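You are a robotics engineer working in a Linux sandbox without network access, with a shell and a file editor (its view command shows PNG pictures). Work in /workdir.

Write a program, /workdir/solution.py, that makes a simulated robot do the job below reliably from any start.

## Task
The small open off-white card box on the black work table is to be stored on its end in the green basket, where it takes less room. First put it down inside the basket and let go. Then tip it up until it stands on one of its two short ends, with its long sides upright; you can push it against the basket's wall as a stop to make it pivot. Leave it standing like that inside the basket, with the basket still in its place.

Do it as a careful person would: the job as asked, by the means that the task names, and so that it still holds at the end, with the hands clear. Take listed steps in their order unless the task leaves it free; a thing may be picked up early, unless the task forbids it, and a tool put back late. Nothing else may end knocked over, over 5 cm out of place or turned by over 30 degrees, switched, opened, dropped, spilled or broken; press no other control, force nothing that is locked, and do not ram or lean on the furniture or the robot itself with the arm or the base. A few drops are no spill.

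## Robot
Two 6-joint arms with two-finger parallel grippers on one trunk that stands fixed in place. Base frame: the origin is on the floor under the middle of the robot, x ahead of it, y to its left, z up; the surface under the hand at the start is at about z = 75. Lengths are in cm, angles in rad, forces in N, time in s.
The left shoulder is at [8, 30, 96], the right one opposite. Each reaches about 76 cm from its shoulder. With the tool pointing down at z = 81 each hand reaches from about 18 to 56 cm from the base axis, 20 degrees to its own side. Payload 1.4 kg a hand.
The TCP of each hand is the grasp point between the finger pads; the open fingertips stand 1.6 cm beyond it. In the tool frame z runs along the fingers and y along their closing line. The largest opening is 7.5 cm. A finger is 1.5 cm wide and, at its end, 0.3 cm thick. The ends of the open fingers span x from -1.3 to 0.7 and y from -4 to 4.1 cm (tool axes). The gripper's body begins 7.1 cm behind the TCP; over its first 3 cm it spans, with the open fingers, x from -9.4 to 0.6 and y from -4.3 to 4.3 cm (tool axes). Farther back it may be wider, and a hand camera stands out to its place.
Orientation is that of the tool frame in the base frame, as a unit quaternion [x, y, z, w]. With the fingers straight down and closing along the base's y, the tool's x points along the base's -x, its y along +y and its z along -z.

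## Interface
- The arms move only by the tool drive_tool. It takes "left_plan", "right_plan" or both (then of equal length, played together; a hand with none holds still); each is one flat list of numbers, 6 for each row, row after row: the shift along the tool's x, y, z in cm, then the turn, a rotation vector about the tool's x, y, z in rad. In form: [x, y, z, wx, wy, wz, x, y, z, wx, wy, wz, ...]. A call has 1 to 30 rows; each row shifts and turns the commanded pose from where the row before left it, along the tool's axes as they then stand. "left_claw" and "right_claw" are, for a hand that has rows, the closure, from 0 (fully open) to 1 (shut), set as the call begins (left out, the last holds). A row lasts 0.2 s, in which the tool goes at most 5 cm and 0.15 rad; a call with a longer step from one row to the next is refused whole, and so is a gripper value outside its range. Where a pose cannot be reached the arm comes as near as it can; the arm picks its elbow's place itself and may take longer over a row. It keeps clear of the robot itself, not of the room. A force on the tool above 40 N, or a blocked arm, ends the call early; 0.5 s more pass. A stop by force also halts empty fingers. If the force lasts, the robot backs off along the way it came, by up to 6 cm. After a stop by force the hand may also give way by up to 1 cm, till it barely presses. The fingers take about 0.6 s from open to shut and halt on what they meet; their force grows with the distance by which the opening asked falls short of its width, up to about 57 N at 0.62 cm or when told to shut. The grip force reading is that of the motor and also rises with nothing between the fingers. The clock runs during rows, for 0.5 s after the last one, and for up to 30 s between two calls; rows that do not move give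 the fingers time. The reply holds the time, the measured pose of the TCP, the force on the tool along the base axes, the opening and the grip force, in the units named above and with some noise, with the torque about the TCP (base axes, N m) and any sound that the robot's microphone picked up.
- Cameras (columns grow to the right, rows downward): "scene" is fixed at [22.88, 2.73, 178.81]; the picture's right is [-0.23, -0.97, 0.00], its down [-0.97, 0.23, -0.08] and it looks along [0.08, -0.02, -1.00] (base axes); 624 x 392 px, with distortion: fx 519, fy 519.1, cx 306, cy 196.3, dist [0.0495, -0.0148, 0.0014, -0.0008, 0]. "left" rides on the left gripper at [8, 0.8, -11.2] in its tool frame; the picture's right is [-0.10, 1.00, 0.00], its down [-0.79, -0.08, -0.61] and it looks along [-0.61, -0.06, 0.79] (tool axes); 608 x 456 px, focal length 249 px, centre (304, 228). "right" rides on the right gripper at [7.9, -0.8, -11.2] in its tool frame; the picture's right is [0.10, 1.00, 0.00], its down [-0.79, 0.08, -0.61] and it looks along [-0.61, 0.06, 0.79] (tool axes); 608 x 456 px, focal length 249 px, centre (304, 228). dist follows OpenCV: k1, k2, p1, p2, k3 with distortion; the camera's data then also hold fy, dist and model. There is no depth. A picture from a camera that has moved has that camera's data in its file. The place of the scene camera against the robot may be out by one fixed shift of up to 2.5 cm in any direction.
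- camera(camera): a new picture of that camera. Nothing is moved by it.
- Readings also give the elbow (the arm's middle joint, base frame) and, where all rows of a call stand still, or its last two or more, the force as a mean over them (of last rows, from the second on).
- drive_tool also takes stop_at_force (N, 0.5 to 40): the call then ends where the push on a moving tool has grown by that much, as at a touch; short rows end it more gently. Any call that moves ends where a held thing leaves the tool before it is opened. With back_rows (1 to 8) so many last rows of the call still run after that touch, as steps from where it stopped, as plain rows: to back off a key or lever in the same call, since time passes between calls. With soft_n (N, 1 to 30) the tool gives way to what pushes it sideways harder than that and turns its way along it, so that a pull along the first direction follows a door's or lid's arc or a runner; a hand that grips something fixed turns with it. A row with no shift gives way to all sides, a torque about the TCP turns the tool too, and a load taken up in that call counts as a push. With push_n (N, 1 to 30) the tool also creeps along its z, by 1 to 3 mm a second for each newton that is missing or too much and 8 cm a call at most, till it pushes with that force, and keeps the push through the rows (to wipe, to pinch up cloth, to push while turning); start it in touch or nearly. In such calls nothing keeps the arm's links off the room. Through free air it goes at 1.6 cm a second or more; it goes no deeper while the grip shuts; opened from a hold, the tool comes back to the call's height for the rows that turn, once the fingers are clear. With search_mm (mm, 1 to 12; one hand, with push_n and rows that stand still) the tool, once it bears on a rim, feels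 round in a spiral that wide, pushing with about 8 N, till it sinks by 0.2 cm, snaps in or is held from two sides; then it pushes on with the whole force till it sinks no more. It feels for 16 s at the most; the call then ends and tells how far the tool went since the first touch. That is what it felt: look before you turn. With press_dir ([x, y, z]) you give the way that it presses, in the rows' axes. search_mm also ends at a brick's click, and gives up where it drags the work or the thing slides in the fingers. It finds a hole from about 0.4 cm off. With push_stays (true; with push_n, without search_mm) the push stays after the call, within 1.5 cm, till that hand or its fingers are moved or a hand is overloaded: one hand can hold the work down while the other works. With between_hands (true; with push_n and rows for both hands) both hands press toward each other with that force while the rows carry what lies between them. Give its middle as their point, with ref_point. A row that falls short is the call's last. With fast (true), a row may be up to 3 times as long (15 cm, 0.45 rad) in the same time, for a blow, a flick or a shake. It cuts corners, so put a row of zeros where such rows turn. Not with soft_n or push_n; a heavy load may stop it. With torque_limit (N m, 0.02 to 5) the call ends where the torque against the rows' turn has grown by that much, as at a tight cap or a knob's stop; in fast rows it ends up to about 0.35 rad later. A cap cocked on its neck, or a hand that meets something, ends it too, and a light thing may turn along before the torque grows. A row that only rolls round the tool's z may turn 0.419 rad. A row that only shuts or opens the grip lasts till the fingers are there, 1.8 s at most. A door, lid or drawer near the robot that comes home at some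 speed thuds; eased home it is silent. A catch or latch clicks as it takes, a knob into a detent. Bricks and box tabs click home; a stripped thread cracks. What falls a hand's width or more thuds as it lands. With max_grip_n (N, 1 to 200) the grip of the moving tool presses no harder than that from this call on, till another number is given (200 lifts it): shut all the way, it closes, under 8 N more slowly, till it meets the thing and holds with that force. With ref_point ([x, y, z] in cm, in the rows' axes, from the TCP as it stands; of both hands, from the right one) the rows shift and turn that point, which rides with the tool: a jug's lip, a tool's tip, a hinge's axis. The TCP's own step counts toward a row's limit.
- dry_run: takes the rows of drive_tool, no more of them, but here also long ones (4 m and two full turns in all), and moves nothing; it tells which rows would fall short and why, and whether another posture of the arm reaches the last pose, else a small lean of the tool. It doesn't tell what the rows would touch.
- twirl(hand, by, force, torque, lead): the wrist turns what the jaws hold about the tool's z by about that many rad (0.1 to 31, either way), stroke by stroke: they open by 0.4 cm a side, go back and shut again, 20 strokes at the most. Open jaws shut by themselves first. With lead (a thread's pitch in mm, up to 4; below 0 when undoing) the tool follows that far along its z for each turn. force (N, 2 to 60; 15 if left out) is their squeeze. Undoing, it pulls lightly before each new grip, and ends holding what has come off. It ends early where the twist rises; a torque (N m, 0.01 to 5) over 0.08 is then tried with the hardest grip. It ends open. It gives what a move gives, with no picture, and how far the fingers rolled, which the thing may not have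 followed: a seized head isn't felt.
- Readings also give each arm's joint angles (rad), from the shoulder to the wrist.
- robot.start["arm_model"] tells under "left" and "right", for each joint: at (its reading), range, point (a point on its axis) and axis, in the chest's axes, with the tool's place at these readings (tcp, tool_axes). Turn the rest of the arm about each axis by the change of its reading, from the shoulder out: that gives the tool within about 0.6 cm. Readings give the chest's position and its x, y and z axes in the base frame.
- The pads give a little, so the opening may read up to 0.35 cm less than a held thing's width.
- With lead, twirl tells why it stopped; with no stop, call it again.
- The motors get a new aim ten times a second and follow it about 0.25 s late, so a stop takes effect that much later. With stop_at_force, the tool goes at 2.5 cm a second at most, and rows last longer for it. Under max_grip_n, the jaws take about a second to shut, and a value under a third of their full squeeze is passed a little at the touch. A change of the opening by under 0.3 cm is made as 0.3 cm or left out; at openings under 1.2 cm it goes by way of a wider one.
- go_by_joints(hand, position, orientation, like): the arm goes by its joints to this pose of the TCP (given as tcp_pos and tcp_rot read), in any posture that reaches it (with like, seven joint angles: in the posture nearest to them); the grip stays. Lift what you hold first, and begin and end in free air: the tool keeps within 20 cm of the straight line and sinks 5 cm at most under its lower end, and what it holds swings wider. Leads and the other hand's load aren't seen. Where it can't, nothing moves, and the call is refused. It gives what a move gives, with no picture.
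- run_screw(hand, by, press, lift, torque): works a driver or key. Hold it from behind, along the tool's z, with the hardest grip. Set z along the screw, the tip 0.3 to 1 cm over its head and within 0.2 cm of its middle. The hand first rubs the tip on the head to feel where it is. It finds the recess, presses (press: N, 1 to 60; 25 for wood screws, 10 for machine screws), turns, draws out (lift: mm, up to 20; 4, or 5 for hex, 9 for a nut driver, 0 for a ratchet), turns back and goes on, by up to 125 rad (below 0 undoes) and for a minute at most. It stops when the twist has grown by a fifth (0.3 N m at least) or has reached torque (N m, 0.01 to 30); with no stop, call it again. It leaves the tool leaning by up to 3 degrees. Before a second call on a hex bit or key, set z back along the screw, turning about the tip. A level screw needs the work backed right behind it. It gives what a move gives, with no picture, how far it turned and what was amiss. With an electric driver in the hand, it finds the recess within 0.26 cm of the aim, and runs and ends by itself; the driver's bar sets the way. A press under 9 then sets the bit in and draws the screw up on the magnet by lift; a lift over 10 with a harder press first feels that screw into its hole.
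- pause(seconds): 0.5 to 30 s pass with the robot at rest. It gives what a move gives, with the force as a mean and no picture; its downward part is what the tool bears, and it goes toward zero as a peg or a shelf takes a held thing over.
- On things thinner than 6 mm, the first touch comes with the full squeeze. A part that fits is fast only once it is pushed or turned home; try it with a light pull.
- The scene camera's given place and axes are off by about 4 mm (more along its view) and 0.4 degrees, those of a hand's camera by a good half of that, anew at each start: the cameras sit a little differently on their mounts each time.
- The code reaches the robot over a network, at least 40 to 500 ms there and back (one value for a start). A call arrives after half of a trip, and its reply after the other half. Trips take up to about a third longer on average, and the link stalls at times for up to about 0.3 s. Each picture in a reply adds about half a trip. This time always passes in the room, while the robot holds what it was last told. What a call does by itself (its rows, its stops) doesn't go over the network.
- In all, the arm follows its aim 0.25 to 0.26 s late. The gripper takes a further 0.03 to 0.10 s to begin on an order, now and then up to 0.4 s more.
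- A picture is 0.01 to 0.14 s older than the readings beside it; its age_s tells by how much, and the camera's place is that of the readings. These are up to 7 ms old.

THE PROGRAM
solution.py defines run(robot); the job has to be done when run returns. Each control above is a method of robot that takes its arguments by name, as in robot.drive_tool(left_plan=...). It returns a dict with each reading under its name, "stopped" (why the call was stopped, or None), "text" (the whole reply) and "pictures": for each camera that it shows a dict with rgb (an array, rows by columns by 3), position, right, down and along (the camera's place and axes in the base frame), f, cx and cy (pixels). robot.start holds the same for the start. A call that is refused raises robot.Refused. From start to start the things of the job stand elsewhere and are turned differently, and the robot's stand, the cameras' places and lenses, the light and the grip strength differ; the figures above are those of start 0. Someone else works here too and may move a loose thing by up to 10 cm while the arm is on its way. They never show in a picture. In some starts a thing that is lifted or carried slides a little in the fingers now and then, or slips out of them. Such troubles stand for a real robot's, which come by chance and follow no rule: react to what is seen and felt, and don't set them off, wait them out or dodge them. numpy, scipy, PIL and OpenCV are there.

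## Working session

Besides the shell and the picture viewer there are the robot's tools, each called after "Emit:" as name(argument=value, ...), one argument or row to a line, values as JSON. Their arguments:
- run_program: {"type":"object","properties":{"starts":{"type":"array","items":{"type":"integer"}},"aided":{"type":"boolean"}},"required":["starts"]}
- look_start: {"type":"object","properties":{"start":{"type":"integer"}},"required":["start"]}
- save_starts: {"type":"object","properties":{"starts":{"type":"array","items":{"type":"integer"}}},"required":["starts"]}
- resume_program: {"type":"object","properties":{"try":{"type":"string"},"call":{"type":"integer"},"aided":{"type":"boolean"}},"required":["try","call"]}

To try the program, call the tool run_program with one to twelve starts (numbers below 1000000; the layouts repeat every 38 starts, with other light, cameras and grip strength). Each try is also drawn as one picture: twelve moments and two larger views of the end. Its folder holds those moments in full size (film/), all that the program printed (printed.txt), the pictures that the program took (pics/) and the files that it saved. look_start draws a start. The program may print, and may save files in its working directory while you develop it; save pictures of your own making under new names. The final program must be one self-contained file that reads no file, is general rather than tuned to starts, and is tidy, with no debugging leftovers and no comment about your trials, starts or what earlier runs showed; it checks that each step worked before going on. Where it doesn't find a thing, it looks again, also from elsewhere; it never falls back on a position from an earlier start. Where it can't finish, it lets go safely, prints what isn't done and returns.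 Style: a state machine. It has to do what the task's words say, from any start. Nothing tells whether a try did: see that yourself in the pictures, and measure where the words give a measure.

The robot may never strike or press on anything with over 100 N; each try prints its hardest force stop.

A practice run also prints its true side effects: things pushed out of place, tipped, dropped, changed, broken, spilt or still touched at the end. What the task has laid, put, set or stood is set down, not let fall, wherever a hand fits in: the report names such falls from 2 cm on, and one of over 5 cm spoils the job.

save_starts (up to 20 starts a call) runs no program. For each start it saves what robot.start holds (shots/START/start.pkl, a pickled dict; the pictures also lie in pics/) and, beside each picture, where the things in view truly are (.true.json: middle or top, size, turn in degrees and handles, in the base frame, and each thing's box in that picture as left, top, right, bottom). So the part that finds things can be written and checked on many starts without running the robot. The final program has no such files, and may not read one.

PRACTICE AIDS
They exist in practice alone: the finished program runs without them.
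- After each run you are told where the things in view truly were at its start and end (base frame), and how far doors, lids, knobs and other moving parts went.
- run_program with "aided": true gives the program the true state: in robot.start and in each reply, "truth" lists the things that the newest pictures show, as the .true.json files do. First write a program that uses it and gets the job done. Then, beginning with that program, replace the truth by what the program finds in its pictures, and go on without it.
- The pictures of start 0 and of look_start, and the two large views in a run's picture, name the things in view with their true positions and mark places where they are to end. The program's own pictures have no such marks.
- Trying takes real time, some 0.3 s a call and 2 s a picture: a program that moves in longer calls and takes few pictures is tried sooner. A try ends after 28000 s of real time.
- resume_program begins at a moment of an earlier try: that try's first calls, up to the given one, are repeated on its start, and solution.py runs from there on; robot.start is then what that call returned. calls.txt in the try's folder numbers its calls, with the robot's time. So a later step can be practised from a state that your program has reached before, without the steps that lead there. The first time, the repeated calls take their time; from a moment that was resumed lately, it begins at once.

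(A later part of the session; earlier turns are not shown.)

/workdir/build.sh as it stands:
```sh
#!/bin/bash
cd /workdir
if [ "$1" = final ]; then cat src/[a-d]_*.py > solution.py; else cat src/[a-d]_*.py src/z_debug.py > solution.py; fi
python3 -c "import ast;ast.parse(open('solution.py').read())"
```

Emit:
run_program(
  starts=[193,194,195,196,197,198,199,200,201,202,203,204],
)

```text
start 193: the program ran to its end; ended at 155 s after 78 calls; force stops 0; side effects: none; picture: runs/031_start193/film.png
truly, at the start (base frame, cm): small white box middle [46.0, 16.3, 76.7], turned 10.0 degrees; green basket top [47.3, -21.6, 75.4], turned 18.0 degrees; green basket middle [47.3, -21.6, 78.0], turned 18.0 degrees; cord lock button middle [60.9, -22.1, 75.4], slid to -0.0 (shut 0.0, open 0.4); finished cord lock middle [61.4, -22.6, 75.4], turned -134.0 degrees; cord lock button middle [62.3, -26.3, 75.4], slid to -0.0 (shut 0.0, open 0.4); finished cord lock middle [62.8, -25.8, 75.4], turned -51.0 degrees; finished cord lock middle [64.6, -23.4, 75.4], turned 119.0 degrees; cord lock button middle [65.2, -23.1, 75.4], slid to -0.0 (shut 0.0, open 0.4); finished cord lock middle [65.8, -26.9, 75.4], turned 81.0 degrees; bench scale tare button middle [63.4, -8.5, 76.9], slid to -0.0 (shut 0.0, open 0.2); cord lock button middle [66.5, -27.0, 75.4], slid to -0.0 (shut 0.0, open 0.4); cord lock button middle [67.8, -24.4, 75.4], slid to -0.0 (shut 0.0, open 0.4); spring stock bag middle [67.2, -34.5, 76.1]; finished cord lock middle [68.5, -24.4, 75.4], turned -86.0 degrees
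truly, at the end (base frame, cm): small white box middle [48.2, -23.1, 79.6], turned -164.0 degrees; green basket top [47.7, -21.0, 75.4], turned 18.0 degrees; green basket middle [47.7, -21.0, 78.0], turned 18.0 degrees
truly, parts that move: cord lock button slides from 0 (shut) to 4 (open) mm: -0 at the start, -0 to -0 on the way, -0 at the end; bench scale tare button slides from 0 (shut) to 2 (open) mm: -0 at the start, -0 to -0 on the way, -0 at the end
Done: the box stands on its end in the basket.

start 194: the program ran to its end; ended at 121 s after 58 calls; force stops 0; side effects: none; picture: runs/031_start194/film.png
truly, at the start (base frame, cm): small white box middle [35.8, 8.6, 76.7], turned 95.0 degrees; green basket top [38.8, -17.8, 75.4], turned 29.0 degrees; green basket middle [38.8, -17.8, 78.0], turned 29.0 degrees; cord lock button middle [55.9, -27.1, 75.4], slid to -0.0 (shut 0.0, open 0.4); finished cord lock middle [56.4, -27.6, 75.4], turned -134.0 degrees; cord lock button middle [57.3, -31.2, 75.4], slid to -0.0 (shut 0.0, open 0.4); finished cord lock middle [57.8, -30.8, 75.4], turned -51.0 degrees; bench scale tare button middle [58.4, -13.5, 76.9], slid to -0.0 (shut 0.0, open 0.2); finished cord lock middle [59.6, -28.4, 75.4], turned 119.0 degrees; cord lock button middle [60.2, -28.1, 75.4], slid to -0.0 (shut 0.0, open 0.4); finished cord lock middle [60.9, -31.8, 75.4], turned 81.0 degrees; cord lock button middle [61.5, -31.9, 75.4], slid to -0.0 (shut 0.0, open 0.4); cord lock button middle [62.8, -29.4, 75.4], slid to -0.0 (shut 0.0, open 0.4); finished cord lock middle [63.5, -29.4, 75.4], turned -86.0 degrees; lid middle [64.0, 12.0, 80.9], turned -180.0 degrees; parts scoop middle [64.8, -21.2, 77.1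], turned -180.0 degrees
truly, at the end (base frame, cm): small white box middle [38.3, -15.6, 79.6], turned 32.0 degrees; green basket top [39.1, -17.2, 75.4], turned 29.0 degrees; green basket middle [39.1, -17.2, 78.0], turned 29.0 degrees
truly, parts that move: cord lock button slides from 0 (shut) to 4 (open) mm: -0 at the start, -0 to -0 on the way, -0 at the end; bench scale tare button slides from 0 (shut) to 2 (open) mm: -0 at the start, -0 to -0 on the way, -0 at the end
Done: the box stands on its end in the basket.

start 195: the program ran to its end; ended at 105 s after 58 calls; force stops 0; side effects: none; picture: runs/031_start195/film.png
truly, at the start (base frame, cm): small white box middle [49.9, 16.2, 76.7], turned 179.0 degrees; green basket top [36.1, -18.9, 75.4], turned -135.0 degrees; green basket middle [36.1, -18.9, 78.0], turned -135.0 degrees; bench scale tare button middle [58.4, -18.5, 76.9], slid to -0.0 (shut 0.0, open 0.2); cord lock button middle [55.9, -32.1, 75.4], slid to -0.0 (shut 0.0, open 0.4); finished cord lock middle [56.4, -32.6, 75.4], turned -134.0 degrees; finished cord lock middle [57.8, -35.8, 75.4], turned -51.0 degrees; finished cord lock middle [59.6, -33.4, 75.4], turned 119.0 degrees
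truly, at the end (base frame, cm): small white box middle [36.1, -18.3, 79.6], turned 44.0 degrees; green basket top [36.2, -18.7, 75.4], turned -135.0 degrees; green basket middle [36.2, -18.7, 78.0], turned -135.0 degrees; cord lock button middle [57.3, -36.3, 75.4], slid to -0.0 (shut 0.0, open 0.4); cord lock button middle [55.9, -32.1, 75.4], slid to -0.0 (shut 0.0, open 0.4); finished cord lock middle [56.4, -32.6, 75.4], turned -134.0 degrees; finished cord lock middle [57.8, -35.8, 75.4], turned -51.0 degrees; finished cord lock middle [59.6, -33.4, 75.4], turned 119.0 degrees
truly, parts that move: bench scale tare button slides from 0 (shut) to 2 (open) mm: -0 at the start, -0 to -0 on the way, -0 at the end; cord lock button slides from 0 (shut) to 4 (open) mm: -0 at the start, -0 to -0 on the way, -0 at the end; work lamp switch slides from 0 (shut) to 2 (open) mm: -0 at the start, -0 to -0 on the way, -0 at the end
Done: the box stands on its end in the basket.

start 196: the program ran to its end; ended at 103 s after 62 calls; force stops 0; side effects: none; picture: runs/031_start196/film.png
truly, at the start (base frame, cm): small white box middle [42.6, 11.6, 76.7], turned 63.0 degrees; green basket top [34.3, -12.1, 75.4], turned -170.0 degrees; green basket middle [34.3, -12.1, 78.0], turned -170.0 degrees; bench scale tare button middle [58.4, -13.5, 76.9], slid to -0.0 (shut 0.0, open 0.2); cord lock button middle [55.9, -27.1, 75.4], slid to -0.0 (shut 0.0, open 0.4); finished cord lock middle [56.4, -27.6, 75.4], turned -134.0 degrees; cord lock button middle [57.3, -31.2, 75.4], slid to -0.0 (shut 0.0, open 0.4); finished cord lock middle [57.8, -30.8, 75.4], turned -51.0 degrees; finished cord lock middle [59.6, -28.4, 75.4], turned 119.0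 degrees; cord lock button middle [60.2, -28.1, 75.4], slid to -0.0 (shut 0.0, open 0.4); parts scoop middle [64.8, -21.2, 77.1], turned -180.0 degrees; finished cord lock middle [60.9, -31.8, 75.4], turned 81.0 degrees; cord lock button middle [62.8, -29.4, 75.4], slid to -0.0 (shut 0.0, open 0.4); cord lock button middle [61.5, -31.9, 75.4], slid to -0.0 (shut 0.0, open 0.4); bench scale middle [67.0, -8.0, 75.9], turned -90.0 degrees; finished cord lock middle [63.5, -29.4, 75.4], turned -86.0 degrees
truly, at the end (base frame, cm): small white box middle [34.7, -13.1, 79.6], turned 12.0 degrees; green basket top [34.2, -11.5, 75.4], turned -170.0 degrees; green basket middle [34.2, -11.5, 78.0], turned -170.0 degrees
truly, parts that move: bench scale tare button slides from 0 (shut) to 2 (open) mm: -0 at the start, -0 to -0 on the way, -0 at the end; cord lock button slides from 0 (shut) to 4 (open) mm: -0 at the start, -0 to -0 on the way, -0 at the end
Done: the box stands on its end in the basket.

start 197: the program ran to its end; ended at 123 s after 63 calls; force stops 0; side effects: none; picture: runs/031_start197/film.png
truly, at the start (base frame, cm): small white box middle [34.6, 25.7, 76.7], turned 29.0 degrees; green basket top [38.0, -6.9, 75.4], turned 166.0 degrees; green basket middle [38.0, -6.9, 78.0], turned 166.0 degrees; bench scale tare button middle [58.4, -8.5, 76.9], slid to -0.0 (shut 0.0, open 0.2); lid middle [64.0, 17.0, 80.9], turned -180.0 degrees; cord lock button middle [55.9, -22.1, 75.4], slid to -0.0 (shut 0.0, open 0.4); finished cord lock middle [56.4, -22.6, 75.4], turned -134.0 degrees; lidded box middle [64.0, 17.0, 78.0], turned -180.0 degrees; cord lock button middle [57.3, -26.3, 75.4], slid to -0.0 (shut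 0.0, open 0.4); finished cord lock middle [57.8, -25.8, 75.4], turned -51.0 degrees; finished cord lock middle [59.6, -23.4, 75.4], turned 119.0 degrees; cord lock button middle [60.2, -23.1, 75.4], slid to -0.0 (shut 0.0, open 0.4)
truly, at the end (base frame, cm): small white box middle [39.2, -5.4, 79.6], turned -9.0 degrees; green basket top [38.6, -7.2, 75.4], turned 166.0 degrees; green basket middle [38.6, -7.2, 78.0], turned 166.0 degrees; scorched reject shell middle [56.5, -62.0, 75.4], turned 125.0 degrees
truly, parts that move: bench scale tare button slides from 0 (shut) to 2 (open) mm: -0 at the start, -0 to -0 on the way, -0 at the end; cord lock button slides from 0 (shut) to 4 (open) mm: -0 at the start, -0 to -0 on the way, -0 at the end
Done: the box stands on its end in the basket.

start 198: the program ran to its end; ended at 109 s after 61 calls; force stops 0; side effects: none; picture: runs/031_start198/film.png
truly, at the start (base frame, cm): small white box middle [52.1, 17.2, 76.7], turned -160.0 degrees; green basket top [39.1, -12.0, 75.4], turned 167.0 degrees; green basket middle [39.1, -12.0, 78.0], turned 167.0 degrees; cord lock button middle [60.9, -22.1, 75.4], slid to -0.0 (shut 0.0, open 0.4); bench scale tare button middle [63.4, -8.5, 76.9], slid to -0.0 (shut 0.0, open 0.2); finished cord lock middle [61.4, -22.6, 75.4], turned -134.0 degrees; cord lock button middle [62.3, -26.2, 75.4], slid to -0.0 (shut 0.0, open 0.4); finished cord lock middle [62.8, -25.8, 75.4], turned -51.0 degrees; finished cord lock middle [64.6, -23.4, 75.4], turned 119.0 degrees; finished cord lock middle [65.9, -26.8, 75.4], turned 81.0 degrees
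truly, at the end (base frame, cm): small white box middle [39.7, -9.7, 79.6], turned 172.0 degrees; green basket top [39.7, -12.1, 75.4], turned 167.0 degrees; green basket middle [39.7, -12.1, 78.0], turned 167.0 degrees
truly, parts that move: cord lock button slides from 0 (shut) to 4 (open) mm: -0 at the start, -0 to -0 on the way, -0 at the end; bench scale tare button slides from 0 (shut) to 2 (open) mm: -0 at the start, -0 to -0 on the way, -0 at the end; work lamp switch slides from 0 (shut) to 2 (open) mm: -0 at the start, -0 to -0 on the way, -0 at the end
Done: the box stands on its end in the basket.

start 199: the program ran to its end; ended at 104 s after 58 calls; force stops 0; side effects: none; picture: runs/031_start199/film.png
truly, at the start (base frame, cm): small white box middle [54.2, 11.9, 76.7], turned -54.0 degrees; green basket top [42.0, -15.9, 75.4], turned -129.0 degrees; green basket middle [42.0, -15.9, 78.0], turned -129.0 degrees; bench scale tare button middle [63.4, -13.5, 76.9], slid to -0.0 (shut 0.0, open 0.2); finished cord lock middle [61.4, -27.6, 75.4], turned -134.0 degrees; finished cord lock middle [62.8, -30.8, 75.4], turned -51.0 degrees
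truly, at the end (base frame, cm): small white box middle [41.7, -15.6, 79.6], turned -132.0 degrees; green basket top [42.2, -15.5, 75.4], turned -130.0 degrees; green basket middle [42.2, -15.5, 78.0], turned -130.0 degrees
truly, parts that move: bench scale tare button slides from 0 (shut) to 2 (open) mm: -0 at the start, -0 to -0 on the way, -0 at the end; work lamp switch slides from 0 (shut) to 2 (open) mm: -0 at the start, -0 to -0 on the way, -0 at the end; cord lock button slides from 0 (shut) to 4 (open) mm: -0 at the start, -0 to -0 on the way, -0 at the end
Done: the box stands on its end in the basket.

start 200: the program ran to its end; ended at 114 s after 55 calls; force stops 0; side effects: none; picture: runs/031_start200/film.png
truly, at the start (base frame, cm): small white box middle [49.8, 18.5, 76.7], turned -115.0 degrees; green basket top [44.3, -9.8, 75.4], turned -21.0 degrees; green basket middle [44.3, -9.8, 78.0], turned -21.0 degrees; bench scale tare button middle [63.4, -13.5, 76.9], slid to -0.0 (shut 0.0, open 0.2)
truly, at the end (base frame, cm): small white box middle [44.1, -10.2, 79.6], turned 167.0 degrees; green basket top [44.7, -10.1, 75.4], turned -21.0 degrees; green basket middle [44.7, -10.1, 78.0], turned -21.0 degrees
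truly, parts that move: bench scale tare button slides from 0 (shut) to 2 (open) mm: -0 at the start, -0 to -0 on the way, -0 at the end; cord lock button slides from 0 (shut) to 4 (open) mm: -0 at the start, -0 to -0 on the way, -0 at the end
Done: the box stands on its end in the basket.

start 201: the program ran to its end; ended at 101 s after 56 calls; force stops 0; side effects: none; picture: runs/031_start201/film.png
truly, at the start (base frame, cm): small white box middle [31.0, 23.2, 76.7], turned 144.0 degrees; green basket top [31.9, -9.6, 75.4], turned -157.0 degrees; green basket middle [31.9, -9.6, 78.0], turned -157.0 degrees; lid middle [59.0, 17.0, 80.9], turned -180.0 degrees; bench scale tare button middle [53.4, -8.5, 76.9], slid to -0.0 (shut 0.0, open 0.2); lidded box middle [59.0, 17.0, 78.0], turned -180.0 degrees; cord lock button middle [50.9, -22.1, 75.4], slid to -0.0 (shut 0.0, open 0.4); finished cord lock middle [51.4, -22.6, 75.4], turned -134.0 degrees; cord lock button middle [52.3, -26.3, 75.4], slid to -0.0 (shut 0.0, open 0.4); finished cord lock middle [52.8, -25.8, 75.4], turned -51.0 degrees; finished cord lock middle [54.6, -23.4, 75.4], turned 119.0 degrees; cord lock button middle [55.2, -23.1, 75.4], slid to -0.0 (shut 0.0, open 0.4); parts scoop middle [59.8, -16.2, 77.1], turned 180.0 degrees; finished cord lock middle [55.8, -26.9, 75.4], turned 81.0 degrees; bench scale middle [62.0, -3.0, 75.9], turned -90.0 degrees; cord lock button middle [57.8, -24.4, 75.4], slid to -0.0 (shut 0.0, open 0.4)
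truly, at the end (base frame, cm): small white box middle [33.6, -10.8, 79.6], turned 19.0 degrees; green basket top [32.9, -9.0, 75.4], turned -158.0 degrees; green basket middle [32.9, -9.0, 78.0], turned -158.0 degrees; scorched reject shell middle [51.5, -62.0, 75.4], turned 125.0 degrees; shell stock bag middle [56.9, -45.2, 76.6]; cord lock button middle [52.3, -26.3, 75.4], slid to -0.0 (shut 0.0, open 0.4); spring stock bag middle [57.2, -34.5, 76.1]; plastic tub middle [60.5, -55.0, 79.3], turned 90.0 degrees; finished cord lock middle [52.8, -25.8, 75.4], turned -51.0 degrees; cord lock button middle [50.9, -22.1, 75.4], slid to -0.0 (shut 0.0, open 0.4); finished cord lock middle [51.4, -22.6, 75.4], turned -134.0 degrees
truly, parts that move: bench scale tare button slides from 0 (shut) to 2 (open) mm: -0 at the start, -0 to -0 on the way, -0 at the end; cord lock button slides from 0 (shut) to 4 (open) mm: -0 at the start, -0 to -0 on the way, -0 at the end
Done: the box stands on its end in the basket.

start 202: the program ran to its end; ended at 112 s after 64 calls; force stops 0; side effects: none; picture: runs/031_start202/film.png
truly, at the start (base frame, cm): small white box middle [46.3, 22.6, 76.7], turned -176.0 degrees; green basket top [36.8, 1.6, 75.4], turned 85.0 degrees; green basket middle [36.8, 1.6, 78.0], turned 85.0 degrees; lid middle [64.0, 17.0, 80.9], turned -180.0 degrees; bench scale tare button middle [58.4, -8.5, 76.9], slid to -0.0 (shut 0.0, open 0.2); lidded box middle [64.0, 17.0, 78.0], turned -180.0 degrees; cord lock button middle [55.9, -22.1, 75.4], slid to -0.0 (shut 0.0, open 0.4); finished cord lock middle [56.4, -22.6, 75.4], turned -134.0 degrees; cord lock button middle [57.3, -26.2, 75.4], slid to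 -0.0 (shut 0.0, open 0.4); finished cord lock middle [57.8, -25.8, 75.4], turned -51.0 degrees; finished cord lock middle [59.6, -23.4, 75.4], turned 119.0 degrees; cord lock button middle [60.2, -23.1, 75.4], slid to -0.0 (shut 0.0, open 0.4)
truly, at the end (base frame, cm): small white box middle [36.6, 2.5, 79.6], turned 80.0 degrees; green basket top [36.5, 2.5, 75.4], turned 85.0 degrees; green basket middle [36.5, 2.5, 78.0], turned 85.0 degrees; scorched reject shell middle [56.5, -62.0, 75.4], turned 125.0 degrees
truly, parts that move: bench scale tare button slides from 0 (shut) to 2 (open) mm: -0 at the start, -0 to -0 on the way, -0 at the end; cord lock button slides from 0 (shut) to 4 (open) mm: -0 at the start, -0 to -0 on the way, -0 at the end
Done: the box stands on its end in the basket.

start 203: the program ran to its end; ended at 111 s after 57 calls; force stops 0; side effects: none; picture: runs/031_start203/film.png
truly, at the start (base frame, cm): small white box middle [33.8, 10.0, 76.7], turned 22.0 degrees; green basket top [39.6, -19.3, 75.4], turned 177.0 degrees; green basket middle [39.6, -19.3, 78.0], turned 177.0 degrees; cord lock button middle [50.9, -32.1, 75.4], slid to -0.0 (shut 0.0, open 0.4); finished cord lock middle [51.4, -32.6, 75.4], turned -134.0 degrees; bench scale tare button middle [53.4, -18.5, 76.9], slid to -0.0 (shut 0.0, open 0.2); finished cord lock middle [52.8, -35.8, 75.4], turned -51.0 degrees; finished cord lock middle [54.6, -33.4, 75.4], turned 119.0 degrees; lid middle [59.0, 7.0, 80.9], turned -180.0 degrees; finished cord lock middle [55.8, -36.9, 75.4], turned 81.0 degrees; lidded box middle [59.0, 7.0, 78.0], turned -180.0 degrees; cord lock button middle [57.8, -34.4, 75.4], slid to -0.0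 (shut 0.0, open 0.4); parts scoop middle [59.8, -26.2, 77.1], turned 180.0 degrees; finished cord lock middle [58.5, -34.4, 75.4], turned -86.0 degrees; finished cord lock middle [59.6, -37.1, 75.4], turned 70.0 degrees; spring stock bag middle [57.2, -44.5, 76.1]
truly, at the end (base frame, cm): small white box middle [40.7, -17.5, 79.6], turned 0.0 degrees; green basket top [40.3, -19.5, 75.4], turned 177.0 degrees; green basket middle [40.3, -19.5, 78.0], turned 177.0 degrees; cord lock button middle [52.3, -36.3, 75.4], slid to -0.0 (shut 0.0, open 0.4); finished cord lock middle [51.4, -32.6, 75.4], turned -134.0 degrees; finished cord lock middle [52.8, -35.8, 75.4], turned -51.0 degrees; spring stock bag middle [57.2, -44.5, 76.1]; finished cord lock middle [54.6, -33.4, 75.4], turned 119.0 degrees; finished cord lock middle [55.8, -36.9, 75.4], turned 81.0 degrees; shell stock bag middle [56.9, -55.2, 76.6]; cord lock button middle [57.8, -34.4, 75.4], slid to -0.0 (shut 0.0, open 0.4); finished cord lock middle [58.5, -34.4, 75.4], turned -86.0 degrees; finished cord lock middle [59.6, -37.1, 75.4], turned 70.0 degrees
truly, parts that move: cord lock button slides from 0 (shut) to 4 (open) mm: -0 at the start, -0 to -0 on the way, -0 at the end; bench scale tare button slides from 0 (shut) to 2 (open) mm: -0 at the start, -0 to -0 on the way, -0 at the end
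Done: the box stands on its end in the basket.

start 204: the program ran to its end; ended at 112 s after 58 calls; force stops 0; side effects: none; picture: runs/031_start204/film.png
truly, at the start (base frame, cm): small white box middle [39.7, 19.8, 76.7], turned 55.0 degrees; green basket top [37.8, -0.4, 75.4], turned 86.0 degrees; green basket middle [37.8, -0.4, 78.0], turned 86.0 degrees; lid middle [64.0, 17.0, 80.9], turned -180.0 degrees; bench scale tare button middle [58.4, -8.5, 76.9], slid to -0.0 (shut 0.0, open 0.2); lidded box middle [64.0, 17.0, 78.0], turned -180.0 degrees; cord lock button middle [55.9, -22.1, 75.4], slid to -0.0 (shut 0.0, open 0.4); finished cord lock middle [56.4, -22.6, 75.4], turned -134.0 degrees; finished cord lock middle [57.8, -25.8, 75.4], turned -51.0 degrees; finished cord lock middle [59.6, -23.4, 75.4], turned 119.0 degrees
truly, at the end (base frame, cm): small white box middle [37.9, 0.7, 79.6], turned -99.0 degrees; green basket top [37.3, 0.6, 75.4], turned 86.0 degrees; green basket middle [37.3, 0.6, 78.0], turned 86.0 degrees; shell stock bag middle [61.9, -45.1, 76.6]
truly, parts that move: bench scale tare button slides from 0 (shut) to 2 (open) mm: -0 at the start, -0 to -0 on the way, -0 at the end; cord lock button slides from 0 (shut) to 4 (open) mm: -0 at the start, -0 to -0 on the way, -0 at the end
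Done: the box stands on its end in the basket.
```

View /workdir/runs/031_start193/film.png

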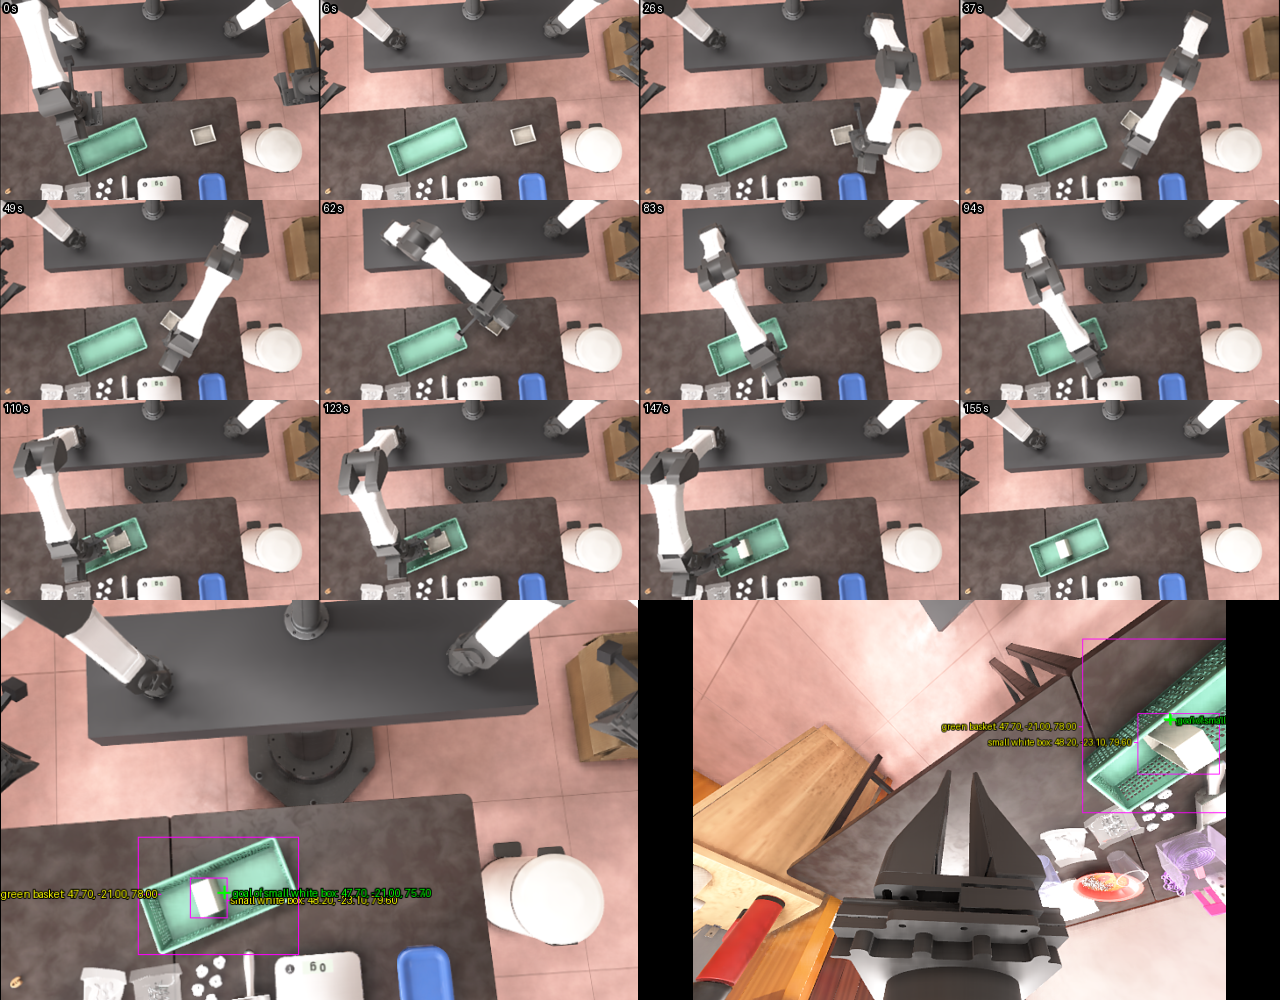

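Emit:
run_program(
  starts=[205,206,207,208,209,210,211,212,213,214,215,216],
)

```text
start 205: the program ran to its end; ended at 103 s after 56 calls; force stops 0; side effects: none; picture: runs/032_start205/film.png
truly, at the start (base frame, cm): small white box middle [37.3, 14.8, 76.7], turned 9.0 degrees; green basket top [40.9, -13.1, 75.4], turned 19.0 degrees; green basket middle [40.9, -13.1, 78.0], turned 19.0 degrees; bench scale tare button middle [58.4, -13.5, 76.9], slid to -0.0 (shut 0.0, open 0.2); cord lock button middle [55.9, -27.1, 75.4], slid to -0.0 (shut 0.0, open 0.4); finished cord lock middle [56.4, -27.6, 75.4], turned -134.0 degrees; cord lock button middle [57.3, -31.2, 75.4], slid to -0.0 (shut 0.0, open 0.4); finished cord lock middle [57.8, -30.8, 75.4], turned -51.0 degrees; finished cord lock middle [59.6, -28.4, 75.4], turned 119.0 degrees; cord lock button middle [60.2, -28.1, 75.4], slid to -0.0 (shut 0.0, open 0.4); finished cord lock middle [60.9, -31.8, 75.4], turned 81.0 degrees; parts scoop middle [64.8, -21.2, 77.1], turned -180.0 degrees; cord lock button middle [61.5, -31.9, 75.4], slid to -0.0 (shut 0.0, open 0.4); cord lock button middle [62.8, -29.4, 75.4], slid to -0.0 (shut 0.0, open 0.4); finished cord lock middle [63.5, -29.4, 75.4], turned -86.0 degrees; bench scale middle [67.0, -8.0, 75.9], turned -90.0 degrees
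truly, at the end (base frame, cm): small white box middle [41.4, -13.1, 79.6], turned 16.0 degrees; green basket top [40.8, -12.0, 75.4], turned 19.0 degrees; green basket middle [40.8, -12.0, 78.0], turned 19.0 degrees; cord lock button middle [57.3, -31.2, 75.4], slid to -0.0 (shut 0.0, open 0.4)
truly, parts that move: bench scale tare button slides from 0 (shut) to 2 (open) mm: -0 at the start, -0 to -0 on the way, -0 at the end; cord lock button slides from 0 (shut) to 4 (open) mm: -0 at the start, -0 to -0 on the way, -0 at the end
Done: the box stands on its end in the basket.

start 206: the program ran to its end; ended at 110 s after 64 calls; force stops 0; side effects: none; picture: runs/032_start206/film.png
truly, at the start (base frame, cm): small white box middle [40.9, 12.9, 76.7], turned 109.0 degrees; green basket top [44.5, -13.0, 75.4], turned 8.0 degrees; green basket middle [44.5, -13.0, 78.0], turned 8.0 degrees; bench scale tare button middle [63.4, -13.5, 76.9], slid to -0.0 (shut 0.0, open 0.2); cord lock button middle [60.9, -27.1, 75.4], slid to -0.0 (shut 0.0, open 0.4); finished cord lock middle [61.4, -27.6, 75.4], turned -134.0 degrees; finished cord lock middle [62.8, -30.8, 75.4], turned -51.0 degrees; finished cord lock middle [64.6, -28.4, 75.4], turned 119.0 degrees
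truly, at the end (base frame, cm): small white box middle [44.7, -11.0, 79.6], turned 11.0 degrees; green basket top [44.9, -12.7, 75.4], turned 7.0 degrees; green basket middle [44.9, -12.7, 78.0], turned 7.0 degrees
truly, parts that move: bench scale tare button slides from 0 (shut) to 2 (open) mm: -0 at the start, -0 to -0 on the way, -0 at the end; cord lock button slides from 0 (shut) to 4 (open) mm: -0 at the start, -0 to -0 on the way, -0 at the end
Done: the box stands on its end in the basket.

start 207: the program ran to its end; ended at 97 s after 57 calls; force stops 0; side effects: none; picture: runs/032_start207/film.png
truly, at the start (base frame, cm): small white box middle [33.7, 4.6, 76.7], turned -134.0 degrees; green basket top [28.4, -18.0, 75.4], turned -4.0 degrees; green basket middle [28.4, -18.0, 78.0], turned -4.0 degrees; cord lock button middle [50.9, -32.1, 75.4], slid to -0.0 (shut 0.0, open 0.4); finished cord lock middle [51.4, -32.6, 75.4], turned -134.0 degrees; bench scale tare button middle [53.4, -18.5, 76.9], slid to -0.0 (shut 0.0, open 0.2); finished cord lock middle [52.8, -35.8, 75.4], turned -51.0 degrees; finished cord lock middle [54.6, -33.4, 75.4], turned 119.0 degrees; lid middle [59.0, 7.0, 80.9], turned -180.0 degrees; finished cord lock middle [55.8, -36.9, 75.4], turned 81.0 degrees; lidded box middle [59.0, 7.0, 78.0], turned -180.0 degrees; finished cord lock middle [58.5, -34.4, 75.4], turned -86.0 degrees; parts scoop middle [59.8, -26.2, 77.1], turned 180.0 degrees; finished cord lock middle [59.6, -37.1, 75.4], turned 70.0 degrees; spring stock bag middle [57.2, -44.5, 76.1]; finished cord lock middle [62.1, -33.6, 75.4], turned 19.0 degrees
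truly, at the end (base frame, cm): small white box middle [28.5, -16.2, 79.6], turned 175.0 degrees; green basket top [28.2, -18.1, 75.4], turned -4.0 degrees; green basket middle [28.2, -18.1, 78.0], turned -4.0 degrees; cord lock button middle [52.3, -36.3, 75.4], slid to -0.0 (shut 0.0, open 0.4); cord lock button middle [50.9, -32.1, 75.4], slid to -0.0 (shut 0.0, open 0.4); finished cord lock middle [51.4, -32.6, 75.4], turned -134.0 degrees; finished cord lock middle [52.8, -35.8, 75.4], turned -51.0 degrees; spring stock bag middle [57.2, -44.5, 76.1]; finished cord lock middle [54.6, -33.4, 75.4], turned 119.0 degrees; finished cord lock middle [55.8, -36.9, 75.4], turned 81.0 degrees; cord lock button middle [55.2, -33.1, 75.4], slid to -0.0 (shut 0.0, open 0.4); shell stock bag middle [56.9, -55.2, 76.6]; cord lock button middle [56.5, -37.0, 75.4], slid to -0.0 (shut 0.0, open 0.4); cord lock button middle [57.8, -34.4, 75.4], slid to -0.0 (shut 0.0, open 0.4); finished cord lock middle [58.5, -34.4, 75.4], turned -86.0 degrees; finished cord lock middle [59.6, -37.1, 75.4], turned 70.0 degrees
truly, parts that move: cord lock button slides from 0 (shut) to 4 (open) mm: -0 at the start, -0 to -0 on the way, -0 at the end; bench scale tare button slides from 0 (shut) to 2 (open) mm: -0 at the start, -0 to -0 on the way, -0 at the end
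Done: the box stands on its end in the basket.

start 208: the program ran to its end; ended at 120 s after 62 calls; force stops 0; side effects: none; picture: runs/032_start208/film.png
truly, at the start (base frame, cm): small white box middle [49.7, 18.2, 76.7], turned -155.0 degrees; green basket top [36.5, -12.1, 75.4], turned 40.0 degrees; green basket middle [36.5, -12.1, 78.0], turned 40.0 degrees; bench scale tare button middle [58.4, -8.5, 76.9], slid to -0.0 (shut 0.0, open 0.2); cord lock button middle [55.9, -22.1, 75.4], slid to -0.0 (shut 0.0, open 0.4); finished cord lock middle [56.4, -22.6, 75.4], turned -134.0 degrees; cord lock button middle [57.3, -26.3, 75.4], slid to -0.0 (shut 0.0, open 0.4); finished cord lock middle [57.8, -25.8, 75.4], turned -51.0 degrees
truly, at the end (base frame, cm): small white box middle [37.7, -12.8, 79.6], turned -142.0 degrees; green basket top [36.3, -11.4, 75.4], turned 40.0 degrees; green basket middle [36.3, -11.4, 78.0], turned 40.0 degrees; scorched reject shell middle [56.5, -62.0, 75.4], turned 125.0 degrees; shell stock bag middle [61.9, -45.2, 76.6]
truly, parts that move: bench scale tare button slides from 0 (shut) to 2 (open) mm: -0 at the start, -0 to -0 on the way, -0 at the end; cord lock button slides from 0 (shut) to 4 (open) mm: -0 at the start, -0 to -0 on the way, -0 at the end; work lamp switch slides from 0 (shut) to 2 (open) mm: -0 at the start, -0 to -0 on the way, -0 at the end
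Done: the box stands on its end in the basket.

start 209: the program ran to its end; ended at 115 s after 60 calls; force stops 0; side effects: none; picture: runs/032_start209/film.png
truly, at the start (base frame, cm): small white box middle [31.8, 17.1, 76.7], turned -26.0 degrees; green basket top [39.4, -9.4, 75.4], turned 16.0 degrees; green basket middle [39.4, -9.4, 78.0], turned 16.0 degrees; cord lock button middle [55.9, -22.1, 75.4], slid to -0.0 (shut 0.0, open 0.4); finished cord lock middle [56.4, -22.6, 75.4], turned -134.0 degrees; bench scale tare button middle [58.4, -8.5, 76.9], slid to -0.0 (shut 0.0, open 0.2); lid middle [64.0, 17.0, 80.9], turned -180.0 degrees; finished cord lock middle [57.8, -25.8, 75.4], turned -51.0 degrees; finished cord lock middle [59.6, -23.4, 75.4], turned 119.0 degrees; lidded box middle [64.0, 17.0, 78.0], turned -180.0 degrees; finished cord lock middle [60.9, -26.8, 75.4], turned 81.0 degrees; parts scoop middle [64.8, -16.2, 77.1], turned -180.0 degrees; finished cord lock middle [63.5, -24.4, 75.4], turned -86.0 degrees; spring stock bag middle [62.2, -34.5, 76.1]
truly, at the end (base frame, cm): small white box middle [40.5, -11.4, 79.6], turned 14.0 degrees; green basket top [40.0, -9.3, 75.4], turned 16.0 degrees; green basket middle [40.0, -9.3, 78.0], turned 16.0 degrees
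truly, parts that move: cord lock button slides from 0 (shut) to 4 (open) mm: -0 at the start, -0 to -0 on the way, -0 at the end; bench scale tare button slides from 0 (shut) to 2 (open) mm: -0 at the start, -0 to -0 on the way, -0 at the end
Done: the box stands on its end in the basket.

start 210: the program ran to its end; ended at 100 s after 59 calls; force stops 0; side effects: none; picture: runs/032_start210/film.png
truly, at the start (base frame, cm): small white box middle [42.3, 17.7, 76.7], turned 59.0 degrees; green basket top [38.9, -18.8, 75.4], turned -179.0 degrees; green basket middle [38.9, -18.8, 78.0], turned -179.0 degrees; bench scale tare button middle [58.4, -13.5, 76.9], slid to -0.0 (shut 0.0, open 0.2); cord lock button middle [55.9, -27.1, 75.4], slid to -0.0 (shut 0.0, open 0.4); finished cord lock middle [56.4, -27.6, 75.4], turned -134.0 degrees; cord lock button middle [57.3, -31.2, 75.4], slid to -0.0 (shut 0.0, open 0.4); finished cord lock middle [57.8, -30.8, 75.4], turned -51.0 degrees; finished cord lock middle [59.6, -28.4, 75.4], turned 119.0 degrees; cord lock button middle [60.2, -28.1, 75.4], slid to -0.0 (shut 0.0, open 0.4); lid middle [64.0, 12.0, 80.9], turned -180.0 degrees; finished cord lock middle [60.9, -31.8, 75.4], turned 81.0 degrees; parts scoop middle [64.8, -21.2, 77.1], turned -180.0 degrees; cord lock button middle [61.5, -31.9, 75.4], slid to -0.0 (shut 0.0, open 0.4); cord lock button middle [62.8, -29.4, 75.4], slid to -0.0 (shut 0.0, open 0.4); lidded box middle [64.0, 12.0, 78.0], turned -180.0 degrees
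truly, at the end (base frame, cm): small white box middle [39.2, -18.5, 79.6], turned 2.0 degrees; green basket top [39.1, -17.9, 75.4], turned -179.0 degrees; green basket middle [39.1, -17.9, 78.0], turned -179.0 degrees
truly, parts that move: bench scale tare button slides from 0 (shut) to 2 (open) mm: -0 at the start, -0 to -0 on the way, -0 at the end; cord lock button slides from 0 (shut) to 4 (open) mm: -0 at the start, -0 to -0 on the way, -0 at the end
Done: the box stands on its end in the basket.

start 211: the program ran to its end; ended at 124 s after 61 calls; force stops 0; side effects: none; picture: runs/032_start211/film.png
truly, at the start (base frame, cm): small white box middle [31.1, 14.1, 76.7], turned -151.0 degrees; green basket top [44.0, -12.0, 75.4], turned -180.0 degrees; green basket middle [44.0, -12.0, 78.0], turned -180.0 degrees; bench scale tare button middle [58.4, -13.5, 76.9], slid to -0.0 (shut 0.0, open 0.2); cord lock button middle [55.9, -27.1, 75.4], slid to -0.0 (shut 0.0, open 0.4); lid middle [64.0, 12.0, 80.9], turned -180.0 degrees; finished cord lock middle [56.4, -27.6, 75.4], turned -134.0 degrees; lidded box middle [64.0, 12.0, 78.0], turned -180.0 degrees; cord lock button middle [57.3, -31.2, 75.4], slid to -0.0 (shut 0.0, open 0.4); finished cord lock middle [57.8, -30.8, 75.4], turned -51.0 degrees; finished cord lock middle [59.6, -28.4, 75.4], turned 119.0 degrees; cord lock button middle [60.2, -28.1, 75.4], slid to -0.0 (shut 0.0, open 0.4); parts scoop middle [64.8, -21.2, 77.1], turned -180.0 degrees; finished cord lock middle [60.9, -31.8, 75.4], turned 81.0 degrees; cord lock button middle [62.8, -29.4, 75.4], slid to -0.0 (shut 0.0, open 0.4); bench scale middle [67.0, -8.0, 75.9], turned -90.0 degrees
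truly, at the end (base frame, cm): small white box middle [44.7, -10.2, 79.6], turned -178.0 degrees; green basket top [44.6, -12.1, 75.4], turned 180.0 degrees; green basket middle [44.6, -12.1, 78.0], turned 180.0 degrees; cord lock button middle [57.3, -31.2, 75.4], slid to -0.0 (shut 0.0, open 0.4)
truly, parts that move: bench scale tare button slides from 0 (shut) to 2 (open) mm: -0 at the start, -0 to -0 on the way, -0 at the end; cord lock button slides from 0 (shut) to 4 (open) mm: -0 at the start, -0 to -0 on the way, -0 at the end
Done: the box stands on its end in the basket.

start 212: the program ran to its end; ended at 103 s after 61 calls; force stops 0; side effects: none; picture: runs/032_start212/film.png
truly, at the start (base frame, cm): small white box middle [41.6, 22.3, 76.7], turned -56.0 degrees; green basket top [49.1, -14.3, 75.4], turned -179.0 degrees; green basket middle [49.1, -14.3, 78.0], turned -179.0 degrees; bench scale tare button middle [63.4, -13.5, 76.9], slid to -0.0 (shut 0.0, open 0.2); cord lock button middle [60.9, -27.1, 75.4], slid to -0.0 (shut 0.0, open 0.4); finished cord lock middle [61.4, -27.6, 75.4], turned -134.0 degrees; lid middle [69.0, 12.0, 80.9], turned -180.0 degrees; cord lock button middle [62.3, -31.2, 75.4], slid to -0.0 (shut 0.0, open 0.4); finished cord lock middle [62.8, -30.8, 75.4], turned -51.0 degrees; lidded box middle [69.0, 12.0, 78.0], turned -180.0 degrees
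truly, at the end (base frame, cm): small white box middle [50.0, -14.4, 79.6], turned 10.0 degrees; green basket top [49.6, -14.2, 75.4], turned -179.0 degrees; green basket middle [49.6, -14.2, 78.0], turned -179.0 degrees
truly, parts that move: bench scale tare button slides from 0 (shut) to 2 (open) mm: -0 at the start, -0 to -0 on the way, -0 at the end; cord lock button slides from 0 (shut) to 4 (open) mm: -0 at the start, -0 to -0 on the way, -0 at the end
Done: the box stands on its end in the basket.

start 213: the program ran to its end; ended at 198 s after 119 calls; force stops 0; side effects: none; picture: runs/032_start213/film.png
truly, at the start (base frame, cm): small white box middle [39.6, 11.8, 76.7], turned 37.0 degrees; green basket top [39.5, -20.0, 75.4], turned 19.0 degrees; green basket middle [39.5, -20.0, 78.0], turned 19.0 degrees; cord lock button middle [55.9, -32.1, 75.4], slid to -0.0 (shut 0.0, open 0.4); finished cord lock middle [56.4, -32.6, 75.4], turned -134.0 degrees; bench scale tare button middle [58.4, -18.5, 76.9], slid to -0.0 (shut 0.0, open 0.2); cord lock button middle [57.3, -36.2, 75.4], slid to -0.0 (shut 0.0, open 0.4); finished cord lock middle [57.8, -35.8, 75.4], turned -51.0 degrees; finished cord lock middle [59.6, -33.4, 75.4], turned 119.0 degrees; cord lock button middle [60.2, -33.1, 75.4], slid to -0.0 (shut 0.0, open 0.4); finished cord lock middle [60.9, -36.8, 75.4], turned 81.0 degrees; cord lock button middle [61.5, -36.9, 75.4], slid to -0.0 (shut 0.0, open 0.4); cord lock button middle [62.8, -34.4, 75.4], slid to -0.0 (shut 0.0, open 0.4); parts scoop middle [64.8, -26.2, 77.1], turned -180.0 degrees; finished cord lock middle [63.5, -34.4, 75.4], turned -86.0 degrees; finished cord lock middle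 [64.6, -37.1, 75.4], turned 70.0 degrees
truly, at the end (base frame, cm): small white box middle [40.7, -16.6, 79.6], turned 23.0 degrees; green basket top [40.6, -17.9, 75.4], turned 20.0 degrees; green basket middle [40.6, -17.9, 78.0], turned 20.0 degrees; cord lock button middle [57.3, -36.2, 75.4], slid to -0.0 (shut 0.0, open 0.4); cord lock button middle [55.9, -32.1, 75.4], slid to -0.0 (shut 0.0, open 0.4); finished cord lock middle [56.4, -32.6, 75.4], turned -134.0 degrees; finished cord lock middle [57.8, -35.8, 75.4], turned -51.0 degrees
truly, parts that move: cord lock button slides from 0 (shut) to 4 (open) mm: -0 at the start, -0 to -0 on the way, -0 at the end; bench scale tare button slides from 0 (shut) to 2 (open) mm: -0 at the start, -0 to -0 on the way, -0 at the end
check: the box has not come to stand
check: the box has not come to stand
Done: the box stands on its end in the basket.

start 214: the program ran to its end; ended at 118 s after 58 calls; force stops 0; side effects: none; picture: runs/032_start214/film.png
truly, at the start (base frame, cm): small white box middle [38.5, 13.1, 76.7], turned -95.0 degrees; green basket top [35.3, -21.0, 75.4], turned -4.0 degrees; green basket middle [35.3, -21.0, 78.0], turned -4.0 degrees; bench scale tare button middle [58.4, -18.5, 76.9], slid to -0.0 (shut 0.0, open 0.2); cord lock button middle [55.9, -32.1, 75.4], slid to -0.0 (shut 0.0, open 0.4); lid middle [64.0, 7.0, 80.9], turned -180.0 degrees; finished cord lock middle [56.4, -32.6, 75.4], turned -134.0 degrees; lidded box middle [64.0, 7.0, 78.0], turned -180.0 degrees; cord lock button middle [57.3, -36.3, 75.4], slid to -0.0 (shut 0.0, open 0.4); finished cord lock middle [57.8, -35.8, 75.4], turned -51.0 degrees; finished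 cord lock middle [59.6, -33.4, 75.4], turned 119.0 degrees; cord lock button middle [60.2, -33.1, 75.4], slid to -0.0 (shut 0.0, open 0.4)
truly, at the end (base frame, cm): small white box middle [35.9, -22.5, 79.6], turned -180.0 degrees; green basket top [35.4, -20.7, 75.4], turned -5.0 degrees; green basket middle [35.4, -20.7, 78.0], turned -5.0 degrees; cord lock button middle [57.3, -36.3, 75.4], slid to -0.0 (shut 0.0, open 0.4); cord lock button middle [55.9, -32.1, 75.4], slid to -0.0 (shut 0.0, open 0.4); finished cord lock middle [56.4, -32.6, 75.4], turned -134.0 degrees; finished cord lock middle [57.8, -35.8, 75.4], turned -51.0 degrees
truly, parts that move: bench scale tare button slides from 0 (shut) to 2 (open) mm: -0 at the start, -0 to -0 on the way, -0 at the end; cord lock button slides from 0 (shut) to 4 (open) mm: -0 at the start, -0 to -0 on the way, -0 at the end
Done: the box stands on its end in the basket.

start 215: the program ran to its end; ended at 113 s after 57 calls; force stops 0; side effects: none; picture: runs/032_start215/film.png
truly, at the start (base frame, cm): small white box middle [43.9, 13.1, 76.7], turned -173.0 degrees; green basket top [42.6, -23.4, 75.4], turned 158.0 degrees; green basket middle [42.6, -23.4, 78.0], turned 158.0 degrees; cord lock button middle [60.9, -32.1, 75.4], slid to -0.0 (shut 0.0, open 0.4); bench scale tare button middle [63.4, -18.5, 76.9], slid to -0.0 (shut 0.0, open 0.2); finished cord lock middle [61.4, -32.6, 75.4], turned -134.0 degrees; cord lock button middle [62.3, -36.3, 75.4], slid to -0.0 (shut 0.0, open 0.4); finished cord lock middle [62.8, -35.8, 75.4], turned -51.0 degrees; finished cord lock middle [64.6, -33.4, 75.4], turned 119.0 degrees; cord lock button middle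 [65.2, -33.1, 75.4], slid to -0.0 (shut 0.0, open 0.4); finished cord lock middle [65.8, -36.9, 75.4], turned 81.0 degrees; cord lock button middle [66.5, -37.0, 75.4], slid to -0.0 (shut 0.0, open 0.4)
truly, at the end (base frame, cm): small white box middle [44.2, -22.1, 79.6], turned 157.0 degrees; green basket top [43.1, -23.6, 75.4], turned 158.0 degrees; green basket middle [43.1, -23.6, 78.0], turned 158.0 degrees
truly, parts that move: cord lock button slides from 0 (shut) to 4 (open) mm: -0 at the start, -0 to -0 on the way, -0 at the end; bench scale tare button slides from 0 (shut) to 2 (open) mm: -0 at the start, -0 to -0 on the way, -0 at the end
Done: the box stands on its end in the basket.

start 216: the program ran to its end; ended at 115 s after 62 calls; force stops 0; side effects: none; picture: runs/032_start216/film.png
truly, at the start (base frame, cm): small white box middle [37.1, 17.2, 76.7], turned -165.0 degrees; green basket top [39.2, -13.0, 75.4], turned 6.0 degrees; green basket middle [39.2, -13.0, 78.0], turned 6.0 degrees; bench scale tare button middle [63.4, -13.5, 76.9], slid to -0.0 (shut 0.0, open 0.2); cord lock button middle [60.9, -27.1, 75.4], slid to -0.0 (shut 0.0, open 0.4); finished cord lock middle [61.4, -27.6, 75.4], turned -134.0 degrees; cord lock button middle [62.3, -31.2, 75.4], slid to -0.0 (shut 0.0, open 0.4); finished cord lock middle [62.8, -30.8, 75.4], turned -51.0 degrees
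truly, at the end (base frame, cm): small white box middle [39.2, -14.5, 79.6], turned -172.0 degrees; green basket top [39.1, -12.5, 75.4], turned 6.0 degrees; green basket middle [39.1, -12.5, 78.0], turned 6.0 degrees
truly, parts that move: bench scale tare button slides from 0 (shut) to 2 (open) mm: -0 at the start, -0 to -0 on the way, -0 at the end; cord lock button slides from 0 (shut) to 4 (open) mm: -0 at the start, -0 to -0 on the way, -0 at the end
Done: the box stands on its end in the basket.
```

```bash
cd /workdir; cp solution.py dev/final_v1.py; ./build.sh
```

```text
(no output)
```

Emit:
run_program(
  starts=[213,183],
  aided=true,
)

```text
start 213: the program ran to its end; ended at 193 s after 115 calls; force stops 0; side effects: none; picture: runs/033_start213/film.png
truly, at the start (base frame, cm): small white box middle [39.6, 11.8, 76.7], turned 37.0 degrees; green basket top [39.5, -20.0, 75.4], turned 19.0 degrees; green basket middle [39.5, -20.0, 78.0], turned 19.0 degrees; cord lock button middle [55.9, -32.1, 75.4], slid to -0.0 (shut 0.0, open 0.4); finished cord lock middle [56.4, -32.6, 75.4], turned -134.0 degrees; bench scale tare button middle [58.4, -18.5, 76.9], slid to -0.0 (shut 0.0, open 0.2); cord lock button middle [57.3, -36.2, 75.4], slid to -0.0 (shut 0.0, open 0.4); finished cord lock middle [57.8, -35.8, 75.4], turned -51.0 degrees; finished cord lock middle [59.6, -33.4, 75.4], turned 119.0 degrees; cord lock button middle [60.2, -33.1, 75.4], slid to -0.0 (shut 0.0, open 0.4); finished cord lock middle [60.9, -36.8, 75.4], turned 81.0 degrees; cord lock button middle [61.5, -36.9, 75.4], slid to -0.0 (shut 0.0, open 0.4); cord lock button middle [62.8, -34.4, 75.4], slid to -0.0 (shut 0.0, open 0.4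); parts scoop middle [64.8, -26.2, 77.1], turned -180.0 degrees; finished cord lock middle [63.5, -34.4, 75.4], turned -86.0 degrees; finished cord lock middle [64.6, -37.1, 75.4], turned 70.0 degrees
truly, at the end (base frame, cm): small white box middle [41.0, -17.9, 79.6], turned 23.0 degrees; green basket top [41.1, -19.4, 75.4], turned 20.0 degrees; green basket middle [41.1, -19.4, 78.0], turned 20.0 degrees; cord lock button middle [57.3, -36.2, 75.4], slid to -0.0 (shut 0.0, open 0.4); cord lock button middle [55.9, -32.1, 75.4], slid to -0.0 (shut 0.0, open 0.4); finished cord lock middle [56.4, -32.6, 75.4], turned -134.0 degrees; finished cord lock middle [57.8, -35.8, 75.4], turned -51.0 degrees
truly, parts that move: cord lock button slides from 0 (shut) to 4 (open) mm: -0 at the start, -0 to -0 on the way, -0 at the end; bench scale tare button slides from 0 (shut) to 2 (open) mm: -0 at the start, -0 to -0 on the way, -0 at the end
check: the box has not come to stand
check: the box has not come to stand
Done: the box stands on its end in the basket.
surv plan appr pinc carr set_ plan go_o aim_ pres roll with chec ! reco surv plan go_o aim_ pres roll with chec ! reco surv plan go_o aim_ pres roll with chec fini

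start 183: the program ran to its end; ended at 93 s after 54 calls; force stops 0; side effects: none; picture: runs/033_start183/film.png
truly, at the start (base frame, cm): small white box middle [32.2, 16.9, 76.7], turned 133.0 degrees; green basket top [37.6, -15.0, 75.4], turned -127.0 degrees; green basket middle [37.6, -15.0, 78.0], turned -127.0 degrees; lid middle [64.0, 12.0, 80.9], turned -180.0 degrees; bench scale tare button middle [58.4, -13.5, 76.9], slid to -0.0 (shut 0.0, open 0.2); lidded box middle [64.0, 12.0, 78.0], turned -180.0 degrees
truly, at the end (base frame, cm): small white box middle [39.8, -16.2, 79.6], turned -128.0 degrees; green basket top [38.3, -15.1, 75.4], turned -127.0 degrees; green basket middle [38.3, -15.1, 78.0], turned -127.0 degrees
truly, parts that move: bench scale tare button slides from 0 (shut) to 2 (open) mm: -0 at the start, -0 to -0 on the way, -0 at the end; cord lock button slides from 0 (shut) to 4 (open) mm: -0 at the start, -0 to -0 on the way, -0 at the end
Done: the box stands on its end in the basket.
surv plan appr pinc carr set_ plan go_o aim_ pres roll with chec fini
```

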